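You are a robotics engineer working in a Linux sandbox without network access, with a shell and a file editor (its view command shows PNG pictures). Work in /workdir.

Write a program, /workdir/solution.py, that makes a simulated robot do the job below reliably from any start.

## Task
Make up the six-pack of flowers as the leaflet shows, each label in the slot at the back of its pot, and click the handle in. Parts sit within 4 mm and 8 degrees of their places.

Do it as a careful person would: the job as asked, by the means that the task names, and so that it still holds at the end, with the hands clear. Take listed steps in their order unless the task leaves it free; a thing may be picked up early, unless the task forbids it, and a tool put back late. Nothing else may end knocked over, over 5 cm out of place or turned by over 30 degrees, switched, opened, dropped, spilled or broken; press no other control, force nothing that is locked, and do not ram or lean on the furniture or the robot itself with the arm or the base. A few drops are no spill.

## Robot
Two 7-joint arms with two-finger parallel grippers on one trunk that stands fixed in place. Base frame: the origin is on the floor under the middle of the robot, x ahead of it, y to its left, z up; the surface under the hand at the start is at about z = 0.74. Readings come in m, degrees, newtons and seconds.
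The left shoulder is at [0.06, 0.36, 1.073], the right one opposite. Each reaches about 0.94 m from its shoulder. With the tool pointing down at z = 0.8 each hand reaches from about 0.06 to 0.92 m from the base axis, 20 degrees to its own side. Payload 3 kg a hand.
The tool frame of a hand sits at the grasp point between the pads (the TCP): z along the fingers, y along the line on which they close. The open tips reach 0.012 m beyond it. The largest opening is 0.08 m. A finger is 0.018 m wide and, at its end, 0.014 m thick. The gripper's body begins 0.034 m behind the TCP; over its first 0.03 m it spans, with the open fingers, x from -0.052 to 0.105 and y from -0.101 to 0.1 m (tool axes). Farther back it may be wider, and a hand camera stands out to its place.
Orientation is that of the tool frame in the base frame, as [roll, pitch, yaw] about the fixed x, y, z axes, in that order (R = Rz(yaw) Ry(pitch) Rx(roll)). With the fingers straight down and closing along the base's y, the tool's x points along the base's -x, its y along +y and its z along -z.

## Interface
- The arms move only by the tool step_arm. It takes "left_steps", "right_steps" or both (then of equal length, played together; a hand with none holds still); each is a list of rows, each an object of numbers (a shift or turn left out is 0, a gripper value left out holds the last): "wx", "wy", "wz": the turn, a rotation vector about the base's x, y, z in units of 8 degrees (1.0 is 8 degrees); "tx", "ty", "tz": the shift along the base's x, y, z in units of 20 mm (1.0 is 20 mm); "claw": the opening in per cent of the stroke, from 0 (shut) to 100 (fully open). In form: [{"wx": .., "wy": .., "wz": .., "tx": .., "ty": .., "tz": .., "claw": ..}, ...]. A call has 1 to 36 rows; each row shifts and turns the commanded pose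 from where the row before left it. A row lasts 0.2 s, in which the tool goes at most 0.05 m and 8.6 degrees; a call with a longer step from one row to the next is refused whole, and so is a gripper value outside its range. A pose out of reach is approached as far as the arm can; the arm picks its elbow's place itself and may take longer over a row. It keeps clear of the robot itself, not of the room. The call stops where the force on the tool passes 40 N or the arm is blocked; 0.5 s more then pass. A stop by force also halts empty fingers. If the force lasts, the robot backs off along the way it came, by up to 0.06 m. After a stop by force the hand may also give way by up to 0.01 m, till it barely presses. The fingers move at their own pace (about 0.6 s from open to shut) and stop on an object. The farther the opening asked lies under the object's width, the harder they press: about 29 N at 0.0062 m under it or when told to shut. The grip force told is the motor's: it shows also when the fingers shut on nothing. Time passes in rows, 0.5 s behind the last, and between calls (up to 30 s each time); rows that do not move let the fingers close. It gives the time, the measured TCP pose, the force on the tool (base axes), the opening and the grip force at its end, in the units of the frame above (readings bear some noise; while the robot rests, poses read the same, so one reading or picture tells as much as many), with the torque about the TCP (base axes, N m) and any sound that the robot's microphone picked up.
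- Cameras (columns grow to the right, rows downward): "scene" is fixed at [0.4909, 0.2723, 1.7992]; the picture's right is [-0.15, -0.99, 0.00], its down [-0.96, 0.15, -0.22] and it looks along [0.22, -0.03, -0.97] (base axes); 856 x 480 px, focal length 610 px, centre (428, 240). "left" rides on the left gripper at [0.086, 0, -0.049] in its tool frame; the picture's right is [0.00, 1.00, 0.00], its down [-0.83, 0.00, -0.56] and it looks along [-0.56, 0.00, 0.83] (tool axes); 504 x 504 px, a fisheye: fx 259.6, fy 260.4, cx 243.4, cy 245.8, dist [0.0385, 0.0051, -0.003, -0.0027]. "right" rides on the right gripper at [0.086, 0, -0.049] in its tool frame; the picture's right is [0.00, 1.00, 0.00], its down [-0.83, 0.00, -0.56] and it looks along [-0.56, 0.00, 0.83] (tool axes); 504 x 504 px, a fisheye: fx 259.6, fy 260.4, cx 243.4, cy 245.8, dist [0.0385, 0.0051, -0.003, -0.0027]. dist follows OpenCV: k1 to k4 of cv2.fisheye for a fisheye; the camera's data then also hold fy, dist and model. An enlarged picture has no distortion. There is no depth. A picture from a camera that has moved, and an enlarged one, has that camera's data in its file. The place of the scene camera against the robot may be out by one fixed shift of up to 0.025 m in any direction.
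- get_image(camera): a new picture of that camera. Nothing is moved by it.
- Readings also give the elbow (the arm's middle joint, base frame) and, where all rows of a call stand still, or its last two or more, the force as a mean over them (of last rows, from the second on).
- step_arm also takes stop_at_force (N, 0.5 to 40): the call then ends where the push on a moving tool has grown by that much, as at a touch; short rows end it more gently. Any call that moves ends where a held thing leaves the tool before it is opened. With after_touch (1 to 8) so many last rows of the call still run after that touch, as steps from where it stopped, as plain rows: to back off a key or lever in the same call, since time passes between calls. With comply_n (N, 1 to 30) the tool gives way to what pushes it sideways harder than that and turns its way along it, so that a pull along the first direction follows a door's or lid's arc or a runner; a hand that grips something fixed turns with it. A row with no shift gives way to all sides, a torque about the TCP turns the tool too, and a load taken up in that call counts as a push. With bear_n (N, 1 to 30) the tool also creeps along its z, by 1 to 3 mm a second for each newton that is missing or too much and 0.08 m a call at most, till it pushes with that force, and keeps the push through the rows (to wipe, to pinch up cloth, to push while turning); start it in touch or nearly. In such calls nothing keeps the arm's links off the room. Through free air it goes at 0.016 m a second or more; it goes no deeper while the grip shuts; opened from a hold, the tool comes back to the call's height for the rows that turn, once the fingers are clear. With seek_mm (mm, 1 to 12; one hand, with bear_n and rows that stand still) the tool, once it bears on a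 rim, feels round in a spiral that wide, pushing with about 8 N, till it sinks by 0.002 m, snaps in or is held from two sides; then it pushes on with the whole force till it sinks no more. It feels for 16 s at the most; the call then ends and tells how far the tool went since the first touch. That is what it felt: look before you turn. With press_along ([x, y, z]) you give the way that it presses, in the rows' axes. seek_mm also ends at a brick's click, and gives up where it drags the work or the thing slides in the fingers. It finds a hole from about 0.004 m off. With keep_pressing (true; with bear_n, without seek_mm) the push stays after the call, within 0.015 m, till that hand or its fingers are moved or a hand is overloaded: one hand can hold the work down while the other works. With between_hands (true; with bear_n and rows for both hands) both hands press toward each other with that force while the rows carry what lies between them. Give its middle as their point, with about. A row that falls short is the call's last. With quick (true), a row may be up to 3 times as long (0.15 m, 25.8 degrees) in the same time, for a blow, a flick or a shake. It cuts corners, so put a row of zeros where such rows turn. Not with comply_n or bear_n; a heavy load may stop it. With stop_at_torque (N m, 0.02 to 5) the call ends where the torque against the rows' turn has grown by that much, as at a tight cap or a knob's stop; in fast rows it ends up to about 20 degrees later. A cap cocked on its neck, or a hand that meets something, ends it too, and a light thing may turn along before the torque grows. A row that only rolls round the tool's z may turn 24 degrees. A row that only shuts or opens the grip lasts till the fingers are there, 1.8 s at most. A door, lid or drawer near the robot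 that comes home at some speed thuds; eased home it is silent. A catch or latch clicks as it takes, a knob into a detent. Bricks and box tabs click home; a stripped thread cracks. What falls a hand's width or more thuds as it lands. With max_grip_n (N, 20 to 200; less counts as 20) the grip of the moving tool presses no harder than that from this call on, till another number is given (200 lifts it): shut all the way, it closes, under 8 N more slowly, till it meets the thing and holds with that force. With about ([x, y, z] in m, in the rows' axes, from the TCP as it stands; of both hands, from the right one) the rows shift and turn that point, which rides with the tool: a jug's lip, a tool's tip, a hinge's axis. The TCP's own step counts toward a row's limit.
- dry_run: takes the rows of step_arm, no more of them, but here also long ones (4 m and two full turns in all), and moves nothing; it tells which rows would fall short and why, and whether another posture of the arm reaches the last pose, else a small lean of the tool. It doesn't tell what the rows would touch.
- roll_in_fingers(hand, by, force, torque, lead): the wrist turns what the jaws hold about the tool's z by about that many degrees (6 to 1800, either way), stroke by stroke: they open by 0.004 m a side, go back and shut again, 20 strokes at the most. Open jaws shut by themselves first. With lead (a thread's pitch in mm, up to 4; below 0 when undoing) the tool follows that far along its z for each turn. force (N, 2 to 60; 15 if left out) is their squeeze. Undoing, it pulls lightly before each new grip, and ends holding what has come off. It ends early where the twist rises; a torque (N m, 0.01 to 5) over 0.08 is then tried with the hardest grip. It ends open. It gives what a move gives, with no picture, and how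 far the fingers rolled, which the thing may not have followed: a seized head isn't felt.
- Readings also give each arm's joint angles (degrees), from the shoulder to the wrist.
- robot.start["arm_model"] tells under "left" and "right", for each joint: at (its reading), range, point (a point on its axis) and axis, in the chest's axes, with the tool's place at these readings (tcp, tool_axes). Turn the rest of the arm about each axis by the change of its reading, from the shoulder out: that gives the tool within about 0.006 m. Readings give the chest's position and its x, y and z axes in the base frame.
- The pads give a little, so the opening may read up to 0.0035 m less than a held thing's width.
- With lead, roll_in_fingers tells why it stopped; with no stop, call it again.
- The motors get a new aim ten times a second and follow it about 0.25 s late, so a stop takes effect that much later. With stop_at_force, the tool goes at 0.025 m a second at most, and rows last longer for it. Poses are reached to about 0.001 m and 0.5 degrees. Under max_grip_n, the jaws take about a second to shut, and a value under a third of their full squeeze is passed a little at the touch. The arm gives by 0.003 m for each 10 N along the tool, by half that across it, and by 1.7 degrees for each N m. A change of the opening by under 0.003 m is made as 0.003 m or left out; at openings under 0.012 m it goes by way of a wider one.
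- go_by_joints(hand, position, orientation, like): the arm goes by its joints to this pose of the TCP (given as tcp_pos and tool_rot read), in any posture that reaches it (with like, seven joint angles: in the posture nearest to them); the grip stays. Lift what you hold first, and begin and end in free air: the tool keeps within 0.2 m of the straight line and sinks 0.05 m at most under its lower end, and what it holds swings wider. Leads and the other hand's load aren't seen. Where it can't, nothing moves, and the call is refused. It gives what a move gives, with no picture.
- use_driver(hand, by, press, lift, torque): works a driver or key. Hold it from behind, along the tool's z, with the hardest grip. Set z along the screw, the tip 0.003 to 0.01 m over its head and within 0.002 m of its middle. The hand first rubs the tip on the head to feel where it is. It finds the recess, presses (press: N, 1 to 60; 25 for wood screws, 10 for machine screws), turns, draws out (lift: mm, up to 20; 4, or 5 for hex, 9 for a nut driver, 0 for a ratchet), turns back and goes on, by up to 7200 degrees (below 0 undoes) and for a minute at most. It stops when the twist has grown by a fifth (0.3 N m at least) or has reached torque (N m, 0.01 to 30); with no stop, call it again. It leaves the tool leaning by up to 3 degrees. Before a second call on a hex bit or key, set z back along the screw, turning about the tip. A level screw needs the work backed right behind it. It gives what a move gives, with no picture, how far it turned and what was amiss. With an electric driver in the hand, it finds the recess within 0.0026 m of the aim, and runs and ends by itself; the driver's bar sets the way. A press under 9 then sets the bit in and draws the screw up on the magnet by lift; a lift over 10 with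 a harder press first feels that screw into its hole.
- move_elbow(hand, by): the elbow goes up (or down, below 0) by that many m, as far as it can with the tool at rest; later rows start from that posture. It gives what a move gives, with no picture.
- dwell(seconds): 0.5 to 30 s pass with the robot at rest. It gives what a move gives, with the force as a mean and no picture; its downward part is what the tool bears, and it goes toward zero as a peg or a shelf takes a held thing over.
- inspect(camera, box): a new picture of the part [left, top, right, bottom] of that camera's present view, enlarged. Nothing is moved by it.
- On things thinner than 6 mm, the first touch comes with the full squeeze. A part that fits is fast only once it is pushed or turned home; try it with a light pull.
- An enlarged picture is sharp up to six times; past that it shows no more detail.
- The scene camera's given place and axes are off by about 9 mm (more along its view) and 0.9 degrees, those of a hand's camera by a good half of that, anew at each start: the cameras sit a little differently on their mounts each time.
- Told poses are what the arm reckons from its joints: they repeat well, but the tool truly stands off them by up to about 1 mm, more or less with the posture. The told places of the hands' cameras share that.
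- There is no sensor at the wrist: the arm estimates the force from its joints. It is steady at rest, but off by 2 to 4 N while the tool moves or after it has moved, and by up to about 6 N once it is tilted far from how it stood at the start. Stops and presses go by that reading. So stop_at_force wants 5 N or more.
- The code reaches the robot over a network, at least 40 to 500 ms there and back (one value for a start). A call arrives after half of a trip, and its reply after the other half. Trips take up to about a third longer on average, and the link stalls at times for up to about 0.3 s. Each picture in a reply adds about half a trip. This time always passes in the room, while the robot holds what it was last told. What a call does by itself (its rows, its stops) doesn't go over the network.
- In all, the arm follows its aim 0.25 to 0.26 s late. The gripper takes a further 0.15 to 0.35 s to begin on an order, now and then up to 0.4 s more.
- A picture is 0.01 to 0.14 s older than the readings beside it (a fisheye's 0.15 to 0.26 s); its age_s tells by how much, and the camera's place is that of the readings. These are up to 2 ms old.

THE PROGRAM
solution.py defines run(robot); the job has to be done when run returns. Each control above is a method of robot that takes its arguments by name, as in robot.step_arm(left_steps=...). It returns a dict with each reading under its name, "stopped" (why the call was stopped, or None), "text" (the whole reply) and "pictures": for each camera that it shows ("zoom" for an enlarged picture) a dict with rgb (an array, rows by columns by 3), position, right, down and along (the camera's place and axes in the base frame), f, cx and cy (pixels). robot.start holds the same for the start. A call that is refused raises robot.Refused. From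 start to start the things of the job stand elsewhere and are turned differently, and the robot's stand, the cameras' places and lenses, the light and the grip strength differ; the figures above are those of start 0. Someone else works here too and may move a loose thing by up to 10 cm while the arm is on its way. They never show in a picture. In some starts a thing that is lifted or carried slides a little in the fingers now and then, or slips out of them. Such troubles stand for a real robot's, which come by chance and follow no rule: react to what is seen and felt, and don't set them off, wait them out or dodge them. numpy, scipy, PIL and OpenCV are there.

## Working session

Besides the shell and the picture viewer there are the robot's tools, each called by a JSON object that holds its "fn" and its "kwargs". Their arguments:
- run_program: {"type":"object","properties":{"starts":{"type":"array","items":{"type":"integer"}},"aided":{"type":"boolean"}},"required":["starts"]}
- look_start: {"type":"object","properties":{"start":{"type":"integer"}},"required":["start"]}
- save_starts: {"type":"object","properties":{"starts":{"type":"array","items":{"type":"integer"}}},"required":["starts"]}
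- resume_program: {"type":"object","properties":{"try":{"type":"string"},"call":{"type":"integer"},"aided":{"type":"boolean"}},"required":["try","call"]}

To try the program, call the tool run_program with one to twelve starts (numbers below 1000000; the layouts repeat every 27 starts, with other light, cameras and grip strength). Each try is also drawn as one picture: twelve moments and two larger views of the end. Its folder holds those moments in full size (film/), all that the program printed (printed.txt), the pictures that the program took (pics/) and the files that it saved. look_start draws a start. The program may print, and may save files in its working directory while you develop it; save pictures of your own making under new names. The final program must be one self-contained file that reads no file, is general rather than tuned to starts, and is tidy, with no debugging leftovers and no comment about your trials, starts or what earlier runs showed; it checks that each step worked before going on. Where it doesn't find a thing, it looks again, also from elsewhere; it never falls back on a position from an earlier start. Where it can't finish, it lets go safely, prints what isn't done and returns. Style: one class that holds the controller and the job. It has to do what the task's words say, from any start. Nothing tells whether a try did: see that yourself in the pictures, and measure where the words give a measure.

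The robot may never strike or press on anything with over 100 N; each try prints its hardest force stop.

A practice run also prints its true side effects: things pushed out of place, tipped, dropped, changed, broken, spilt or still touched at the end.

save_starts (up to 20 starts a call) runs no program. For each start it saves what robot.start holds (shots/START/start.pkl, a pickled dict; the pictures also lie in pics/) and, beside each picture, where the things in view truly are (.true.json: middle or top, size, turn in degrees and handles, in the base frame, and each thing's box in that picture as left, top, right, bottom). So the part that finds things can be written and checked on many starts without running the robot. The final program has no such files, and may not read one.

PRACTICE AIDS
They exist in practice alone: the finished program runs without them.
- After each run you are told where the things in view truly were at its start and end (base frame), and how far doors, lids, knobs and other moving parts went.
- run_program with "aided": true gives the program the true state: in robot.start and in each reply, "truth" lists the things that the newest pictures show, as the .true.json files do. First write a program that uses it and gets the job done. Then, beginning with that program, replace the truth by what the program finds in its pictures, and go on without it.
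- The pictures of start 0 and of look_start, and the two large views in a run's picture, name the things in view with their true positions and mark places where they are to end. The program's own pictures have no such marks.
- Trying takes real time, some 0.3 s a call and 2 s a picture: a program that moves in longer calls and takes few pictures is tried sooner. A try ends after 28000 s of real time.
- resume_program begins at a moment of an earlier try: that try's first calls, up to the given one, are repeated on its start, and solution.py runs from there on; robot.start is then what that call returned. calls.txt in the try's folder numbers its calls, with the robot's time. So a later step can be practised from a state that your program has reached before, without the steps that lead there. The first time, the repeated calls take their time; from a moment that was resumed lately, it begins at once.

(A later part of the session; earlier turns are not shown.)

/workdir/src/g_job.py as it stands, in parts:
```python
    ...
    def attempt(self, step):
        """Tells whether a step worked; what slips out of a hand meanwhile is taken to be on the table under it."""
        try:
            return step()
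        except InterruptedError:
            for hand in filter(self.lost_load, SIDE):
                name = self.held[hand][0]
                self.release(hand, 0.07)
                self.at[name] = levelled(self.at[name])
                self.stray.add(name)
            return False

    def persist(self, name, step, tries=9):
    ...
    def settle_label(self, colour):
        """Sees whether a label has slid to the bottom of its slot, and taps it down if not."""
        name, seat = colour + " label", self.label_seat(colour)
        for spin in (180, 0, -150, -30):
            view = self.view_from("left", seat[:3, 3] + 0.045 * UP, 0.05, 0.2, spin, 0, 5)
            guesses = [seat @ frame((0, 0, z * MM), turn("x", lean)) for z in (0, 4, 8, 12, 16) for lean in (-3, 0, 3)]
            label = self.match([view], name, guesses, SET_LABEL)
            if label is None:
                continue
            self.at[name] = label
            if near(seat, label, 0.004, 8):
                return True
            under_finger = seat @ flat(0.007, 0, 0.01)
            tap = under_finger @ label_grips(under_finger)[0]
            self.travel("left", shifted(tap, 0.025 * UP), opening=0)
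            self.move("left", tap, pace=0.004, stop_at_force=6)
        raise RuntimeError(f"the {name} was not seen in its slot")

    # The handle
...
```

```bash
cd /workdir && python3 - <<'E'
p='src/g_job.py'; s=open(p).read()
s=s.replace("""        raise RuntimeError(f"the {name} was not seen in its slot")
""","""        self.stray.add(name)
        return False
""")
s=s.replace('''"""Sees whether a label has slid to the bottom of its slot, and taps it down if not."""''','''"""Sees whether a label has slid to the bottom of its slot, and taps it down if not; else it counts as stray."""''')
open(p,'w').write(s)
E
python3 lint.py; cat src/b_see.py; sed -n 1,94p src/c_parts.py
```

```text
unused ['run'] []
no method set()
1887 lines; triple blanks 0

# An edge is a row: its place, the way along it, the way across it into the outline,
# and how the colour changes on that way (zeros: either way).
ANY, DARKER, LIGHTER = np.zeros(3), -np.ones(3) / 3, np.ones(3) / 3
GREENER, GREYER, BROWNER = np.array([(-0.7, 0.7, 0.0), (-0.8, 0.0, 0.5), (0.4, -0.3, -0.7)])
REACHES, WIDE_REACHES = (8, 5, 3, 2), (14, 10, 7, 5, 3, 2)  # how far a fit looks for an edge in each round, in pixels


def oblong(half_x, half_y, x=0.0, y=0.0):
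    return [(x - half_x, y - half_y), (x + half_x, y - half_y), (x + half_x, y + half_y), (x - half_x, y + half_y)]


def outline(corners, z, tint, step=6.0, trim=0.1, closed=True):
    """Edges along a level outline, given anticlockwise in millimetres."""
    corners, rows = np.array(corners, float), []
    for a, b in list(zip(corners, np.roll(corners, -1, 0)))[:None if closed else -1]:
        dx, dy = (b - a) / norm(b - a)
        for share in np.linspace(trim, 1 - trim, max(2, round(norm(b - a) / step))):
            rows.append([*(a + share * (b - a)) * MM, z * MM, dx, dy, 0, -dy, dx, 0, *tint])
    return np.array(rows)


def placed(pose, edges):
    axes = pose[:3, :3].T
    return np.c_[carry(pose, edges[:, :3]), edges[:, 3:6] @ axes, edges[:, 6:9] @ axes, edges[:, 9:]]


def project(view, points):
    local = carry(inv(view["pose"]), points)
    return local[..., :2] / np.maximum(local[..., 2:], 1e-3) * view["f"] + view["centre"]


def sample(image, pixels):
    pixels = np.clip(pixels, -9, 9999).astype(np.float32)
    return cv2.remap(image, pixels[..., 0], pixels[..., 1], cv2.INTER_LINEAR, borderMode=cv2.BORDER_REPLICATE)


def inside(view, pixels):
    return ((pixels > 2) & (pixels < np.array(view["image"].shape[1::-1]) - 3)).all(-1)


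def contrast(change, tint):
    """How far a change of colour is of the expected kind."""
    return np.where(tint.any(-1), (change * tint).sum(-1), norm(change, axis=-1) / 3 ** 0.5)


def trace(view, edges, reach):
    """For each edge the nearest clear step in the picture: its pixel, the way across it and its weight."""
    at = project(view, edges[:, :3])
    along = project(view, edges[:, :3] + 1e-4 * edges[:, 3:6]) - at
    along /= norm(along, axis=1, keepdims=True) + 1e-12
    across = np.c_[-along[:, 1], along[:, 0]]
    across *= np.sign(((project(view, edges[:, :3] + 1e-4 * edges[:, 6:9]) - at) * across).sum(1, keepdims=True))
    steps = np.arange(-reach - 1, reach + 1.01, 0.5)
    line = at[:, None] + steps[None, :, None] * across[:, None]
    profile = sum(sample(view["image"], line + k * along[:, None]) for k in (-1.5, 0, 1.5)) / 3
    strength = contrast(profile[:, 2:] - profile[:, :-2], edges[:, None, 9:])
    before, middle, after, steps = strength[:, :-2], strength[:, 1:-1], strength[:, 2:], steps[2:-2]
    peaks = middle * (middle >= after) * (middle > before)
    pick = np.arange(len(edges)), np.argmax(peaks * np.exp(-0.5 * (steps / reach) ** 2), axis=1)
    bend = np.minimum(before[pick] - 2 * middle[pick] + after[pick], -1e-6)
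    offset = steps[pick[1]] + 0.5 * np.clip(0.5 * (before[pick] - after[pick]) / bend, -1, 1)
    return at + offset[:, None] * across, across, np.clip((peaks[pick] - 1.5) / 4, 0, 1) * inside(view, at)


def fit(views, shape, pose, slack, reaches=REACHES):
    """Draws a shape onto its edges in the pictures; returns its pose and the share of its edges that were met.

    The shape gives the edges that a view shows of it at a pose; slack is the freedom along and about its axes.
    """
    slack, change = np.asarray(slack, float), np.zeros(6)
    for reach in reaches:
        traced = []
        for view in views:
            edges = shape(view, pose @ nudge(change * slack))
            if len(edges):
                traced.append((view, edges[:, :3], *trace(view, placed(pose @ nudge(change * slack), edges), reach)))
        if not traced:
            return pose, 0.0
        weight = np.concatenate([item[4] for item in traced])

        def misses(change):
            moved = pose @ nudge(change * slack)
            return np.concatenate([((project(view, carry(moved, points)) - found) * across).sum(1)
                                   for view, points, found, across, _ in traced])

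        miss = misses(change)
        slope = np.column_stack([(misses(change + 1e-3 * unit) - miss) / 1e-3 for unit in np.eye(6)])
        step = np.zeros(6)
        for width in (reach, reach / 2, reach / 4, reach / 4):
            trust = weight / (1 + ((miss + slope @ step) / width) ** 2) ** 2
            step = -np.linalg.solve(slope.T * trust @ slope + np.eye(6), slope.T * trust @ miss + change)
        change = change + step
    return pose @ nudge(change * slack), float(np.mean((abs(misses(change)) < 1.0) * np.minimum(2 * weight, 1)))


def plan_view(view, centre, radius, cell):
    """The picture laid on the level plane through a centre: the grid's points and their colours."""
    steps = np.arange(-radius, radius, cell)
    grid = centre + np.stack([*np.meshgrid(steps, steps, indexing="ij"), np.zeros((len(steps),) * 2)], axis=-1)
    pixels = project(view, grid)
    blur = max(0.4 * norm(pixels[len(steps) // 2, len(steps) // 2] - pixels[len(steps) // 2, len(steps) // 2 + 1]), 0.1)
    return grid, sample(cv2.GaussianBlur(view["image"], (0, 0), blur), pixels), inside(view, pixels)


def scan(view, edges, centre, radius, yaws, cell=0.002, keep=3):
    """The likeliest poses of a level outline whose origin lies within a radius of a centre, at its height."""
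    height = edges[0, 2]
    margin = int(norm(edges[:, :2], axis=1).max() / cell) + 2
    grid, colours, shown = plan_view(view, centre + height * UP, radius + margin * cell, cell)
    slope_x, slope_y = np.gradient(np.log(colours + 10), axis=(0, 1))
    size = len(grid) - 2 * margin
    kinds, members = np.unique(edges[:, 6:].round(2) + 0.0, axis=0, return_inverse=True)
    scores = np.zeros((len(yaws), size, size), np.float32)
    for score, yaw in zip(scores, yaws):
        offsets = np.round(edges[:, :3] @ turn("z", yaw).T / cell).astype(int) + margin
        for index, kind in enumerate(kinds):
            x, y, _ = turn("z", yaw) @ kind[:3]
            response = contrast(x * slope_x + y * slope_y, kind[3:]) - 1.5 * contrast(y * slope_x - x * slope_y, ANY)
            response = cv2.dilate((np.clip(response / 0.06, 0, 1) * shown).astype(np.float32), np.ones((3, 3)))
            for i, j, _ in offsets[members.ravel() == index]:
                score += response[i:i + size, j:j + size]
    scores = np.array([cv2.GaussianBlur(score, (0, 0), 1.0) for score in scores])
    poses, apart = [], round(0.012 / cell)
    for _ in range(keep):
        k, i, j = np.unravel_index(scores.argmax(), scores.shape)
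        poses.append(flat(*grid[i + margin, j + margin] - height * UP, yaws[k]))
        scores[:, max(i - apart, 0):i + apart, max(j - apart, 0):j + apart] = 0
    return poses


def silhouette(view, pose, corners, tint, step=0.004):
    """Edges along the outline that a convex body shows in a view."""
    hull = corners[cv2.convexHull(project(view, carry(pose, corners)).astype(np.float32), returnPoints=False)[:, 0]]
    rows = []
    for a, b in zip(hull, np.roll(hull, -1, 0)):
        count = int(norm(b - a) / step)
        for share in (np.arange(count) + 0.5) / max(count, 1):
            point = a + share * (b - a)
            rows.append([*point, *(b - a) / norm(b - a), *(corners.mean(0) - point) * 20, *tint])
    return np.reshape(rows, (-1, 12))


def table_white(image):
    """The table's colour in a picture that shows mostly table."""
    colours = image[::4, ::4].reshape(-1, 3)
    low, high = np.percentile(colours.sum(1), (45, 90))
    colours = colours[(colours.sum(1) >= low) & (colours.sum(1) <= high)]
    warmth = colours[:, 0] / colours[:, 2]
    return np.median(colours[abs(warmth / np.median(warmth) - 1) < 0.1], axis=0)


def tints(view, points):
    """The colours at some points, with the table taken for white."""
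    return sample(view["image"], project(view, points)[None])[0] / view["white"]


def both_ends(edges):
    return np.vstack([edges, placed(flat(0, 0, 0, 180), edges)])


def rounded_square(half, z):
    side = np.array([[half, -0.77 * half, z], [half, 0.77 * half, z], [0.93 * half, 0.93 * half, z]]) * MM
    return np.vstack([side @ turn("z", angle).T for angle in (0, 90, 180, 270)])


def rounded(box, radius):
    """Points on the corners of a box whose edges are rounded."""
    ways = np.array([(x, y, z) for x in range(3) for y in range(3) for z in range(3)][1:], float)
    ways = np.unique((ways / norm(ways, axis=1, keepdims=True)).round(6), axis=0)
    signs = np.array([(x, y, z) for x in (-1, 1) for y in (-1, 1) for z in (-1, 1)])[:, None]
    return (box.mean(0) + signs * ((box[1] - box[0]) / 2 + radius * (ways - 1))).reshape(-1, 3)


def boxes(*spans):
    """Boxes as low and high corners, from their spans along x, y and z in millimetres."""
    return np.sort(np.array(spans, float), axis=2).transpose(0, 2, 1) * MM


# The parts' own axes: origin under the middle, x to the back, y to the left.
LUGS = both_ends(np.vstack([outline(oblong(9.4, 4.4, 0, 117), 36, DARKER, 3, 0.2),
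                            outline([(16, 111), (16, 127), (-16, 127), (-16, 111)], 36, ANY, 6, 0.2, False)]))
CARRIER = np.vstack([outline(oblong(70, 106), 36, DARKER), outline(oblong(75, 111), 36, ANY, 9), LUGS])
ROWS = (("purple", "yellow", "red"), ("pink", "orange", "white"))
HOLES = {colour: (x, y) for row, x in zip(ROWS, (36, -36)) for colour, y in zip(row, (-72, 0, 72))}
DECK_HOLES = np.vstack([outline(oblong(23.2, 23.2, *hole), 4, ANY, 8, 0.2) for hole in HOLES.values()])
DECK = np.vstack([outline(oblong(69, 105), 4, ANY, 12), DECK_HOLES])
DECK_CORNERS = np.c_[oblong(0.069, 0.105), np.zeros(4)]
POT_LIP = np.vstack([rounded_square(26, 56), rounded_square(26, 51.7)])
POT_CUP = np.vstack([rounded_square(24.2, 52), rounded_square(19.2, 0)])
POT_RIM = outline(oblong(26, 26), 56, DARKER, 6, 0.18)
SLOT = flat(16.2 * MM, 0, 51 * MM)
SLOT_EDGES = np.vstack([outline(oblong(3.4, 8.5), 0, LIGHTER, 1.5, 0.15),
                        outline(oblong(1.3, 6.1), 0, DARKER, 1.5, 0.2)])
POT_MOUTH = np.vstack([outline(oblong(24, 24), 56, DARKER, 4, 0.15), placed(SLOT, SLOT_EDGES[::2])])
BLOOM = np.array([-4, 0, 99]) * MM
POT_MIDDLE = flat(0, 0, 0.03)
LYING = frame((-0.03, 0, 0.0188), turn("y", 82.2))  # a pot on its side with its plant along x, from the spot under it
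BLOCK = np.array([(x, y, z) for x, y in oblong(40, 85) for z in (0, 24)]) * MM
BLOCK_TOP = outline(oblong(40, 85), 24, DARKER, 8)
BLOCK_SLOTS = [flat(x * MM, y * MM, 5 * MM) for x in (-24, 24) for y in (55, 0, -55)]
STAKE, HEAD = (np.array([(x, side * y, z) for x in (-0.8, 0.8) for side in (1, -1) for y, z in profile]) * MM
               for profile in (((2.5, 0), (5.6, 7), (5.6, 40)), ((5.6, 40), (12, 44), (12, 68), (10, 70))))
HEAD_FACE = np.array([(0, y, z) for y in (-7, -3.5, 0, 3.5, 7) for z in (48, 52, 56, 60, 64)]) * MM
HANDLE_TOP = outline(oblong(9, 121), 149, GREENER, 6)
HANDLE_ENDS = np.array([(0, 117, 0), (0, -117, 0)]) * MM
HUES = {"red": 2, "orange": 20, "yellow": 46, "purple": 264, "pink": 334}
DECK_SEAT, POT_SEAT, HANDLE_SEAT, SOCKET_TOP, SLOT_DEPTH = 0.029, 0.005, 0.005, 0.036, 0.022
GRIP_WIDTHS = {"deck": 0.0245, "pot": 0.052, "label": 0.001, "handle": 0.0175}
GENTLE, FIRM = 20, 200  # the most that a grip may press with, in newtons
SHUT = 0.0001  # an opening under this means that the fingers hold nothing
PLAN_LIMIT = 40.0  # the most that a plan for the pots may cost, counted in moves

# How free a pose is in a fit: of a thing that stands on the table, one that is propped up, and one in the hand.
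LEVEL = (0.005, 0.005, 1e-4, 1e-4, 1e-4, 0.15)
STEADY = (0.002, 0.002, 1e-4, 1e-4, 1e-4, 0.004)
PROPPED = (0.005, 0.005, 0.002, 0.01, 0.01, 0.1)
FREE = (0.005, 0.005, 0.005, 0.1, 0.1, 0.1)
TUMBLED = (0.006, 0.006, 0.008, 0.3, 0.3, 0.3)
SLOT_SLACK = (0.003, 0.003, 0.0003, 0.001, 0.001, 0.05)
HELD_LABEL = (0.001, 0.0005, 0.0001, 0.001, 0.003, 0.003)
SET_LABEL = (0.0005, 0.001, 0.003, 0.05, 0.02, 0.02)
HELD_HANDLE = (0.003, 0.001, 0.002, 0.02, 0.02, 0.01)
IN_PADS = (0.002, 0.0005, 0.002, 0.003, 0.05, 0.005)
YAWS, QUARTERS = np.arange(-60, 61, 3), (0, 90, -90, 180)
SCANS = {"carrier": (CARRIER, 0, LEVEL), "deck": (DECK, 0.016, PROPPED),
         "block": (BLOCK_TOP, 0, LEVEL), "handle": (HANDLE_TOP, HANDLE_SEAT, LEVEL)}
# The share of its edges that a part must show where it is expected; searching, it must show more.
LEAST_SHARE = {"carrier": 0.35, "deck": 0.4, "block": 0.4, "handle": 0.4, "pot": 0.35, "slot": 0.6, "label": 0.4}
STRAY_SHARE = {"deck": 0.55, "handle": 0.5, "label": 0.62}
SURE_SHARE = {"carrier": 0.65, "deck": 0.55, "block": 0.5, "handle": 0.45, "pot": 0.35}

# Rough bodies, for keeping clear of things and for telling what hides what.
BODIES = {
    "pot": boxes([(-26, 26), (-26, 26), (0, 56)], [(-22, 14), (-18, 18), (56, 103)]),
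    "carrier": boxes([(-75, 75), (-111, 111), (0, 36)], [(-16, 16), (-127, 127), (0, 36)]),
    "deck": boxes(*[[x, (-105, 105), (0, 4)] for x in ((-69, -59), (-13, 13), (59, 69))],
                  *[[(-69, 69), y, (0, 4)] for y in ((-105, -95), (-49, -23), (23, 49), (95, 105))]),
    "block": boxes([(-40, 40), (-85, 85), (0, 24)]),
    "labels": boxes([(-25, -20), (-67, 67), (24, 75)], [(23, 28), (-67, 67), (24, 75)]),
    "handle": boxes([(-9, 9), (-121, 121), (138, 149)],
                    [(-9, 9), (113, 121), (0, 138)], [(-9, 9), (-121, -113), (0, 138)]),
    "label": boxes([(-0.2, 0.2), (-4.5, 4.5), (1.5, 42)], [(-0.2, 0.2), (-11, 11), (42, 69)]),
    "stand": boxes([(-25, 25), (-140, 140), (-5, 18)]),
}
HANDLE_PARTS = [rounded(box, 2.2 * MM) for box in BODIES["handle"]]


def hand_body(opening):
    half = opening / MM / 2
```

```bash
cd /workdir && cat src/*.py > solution.py && python3 -c "import solution" && awk 'length>120' solution.py | wc -l && md5sum solution.py
```

```text
0
286d058df120207442fbda74f9ae12e4  solution.py
```

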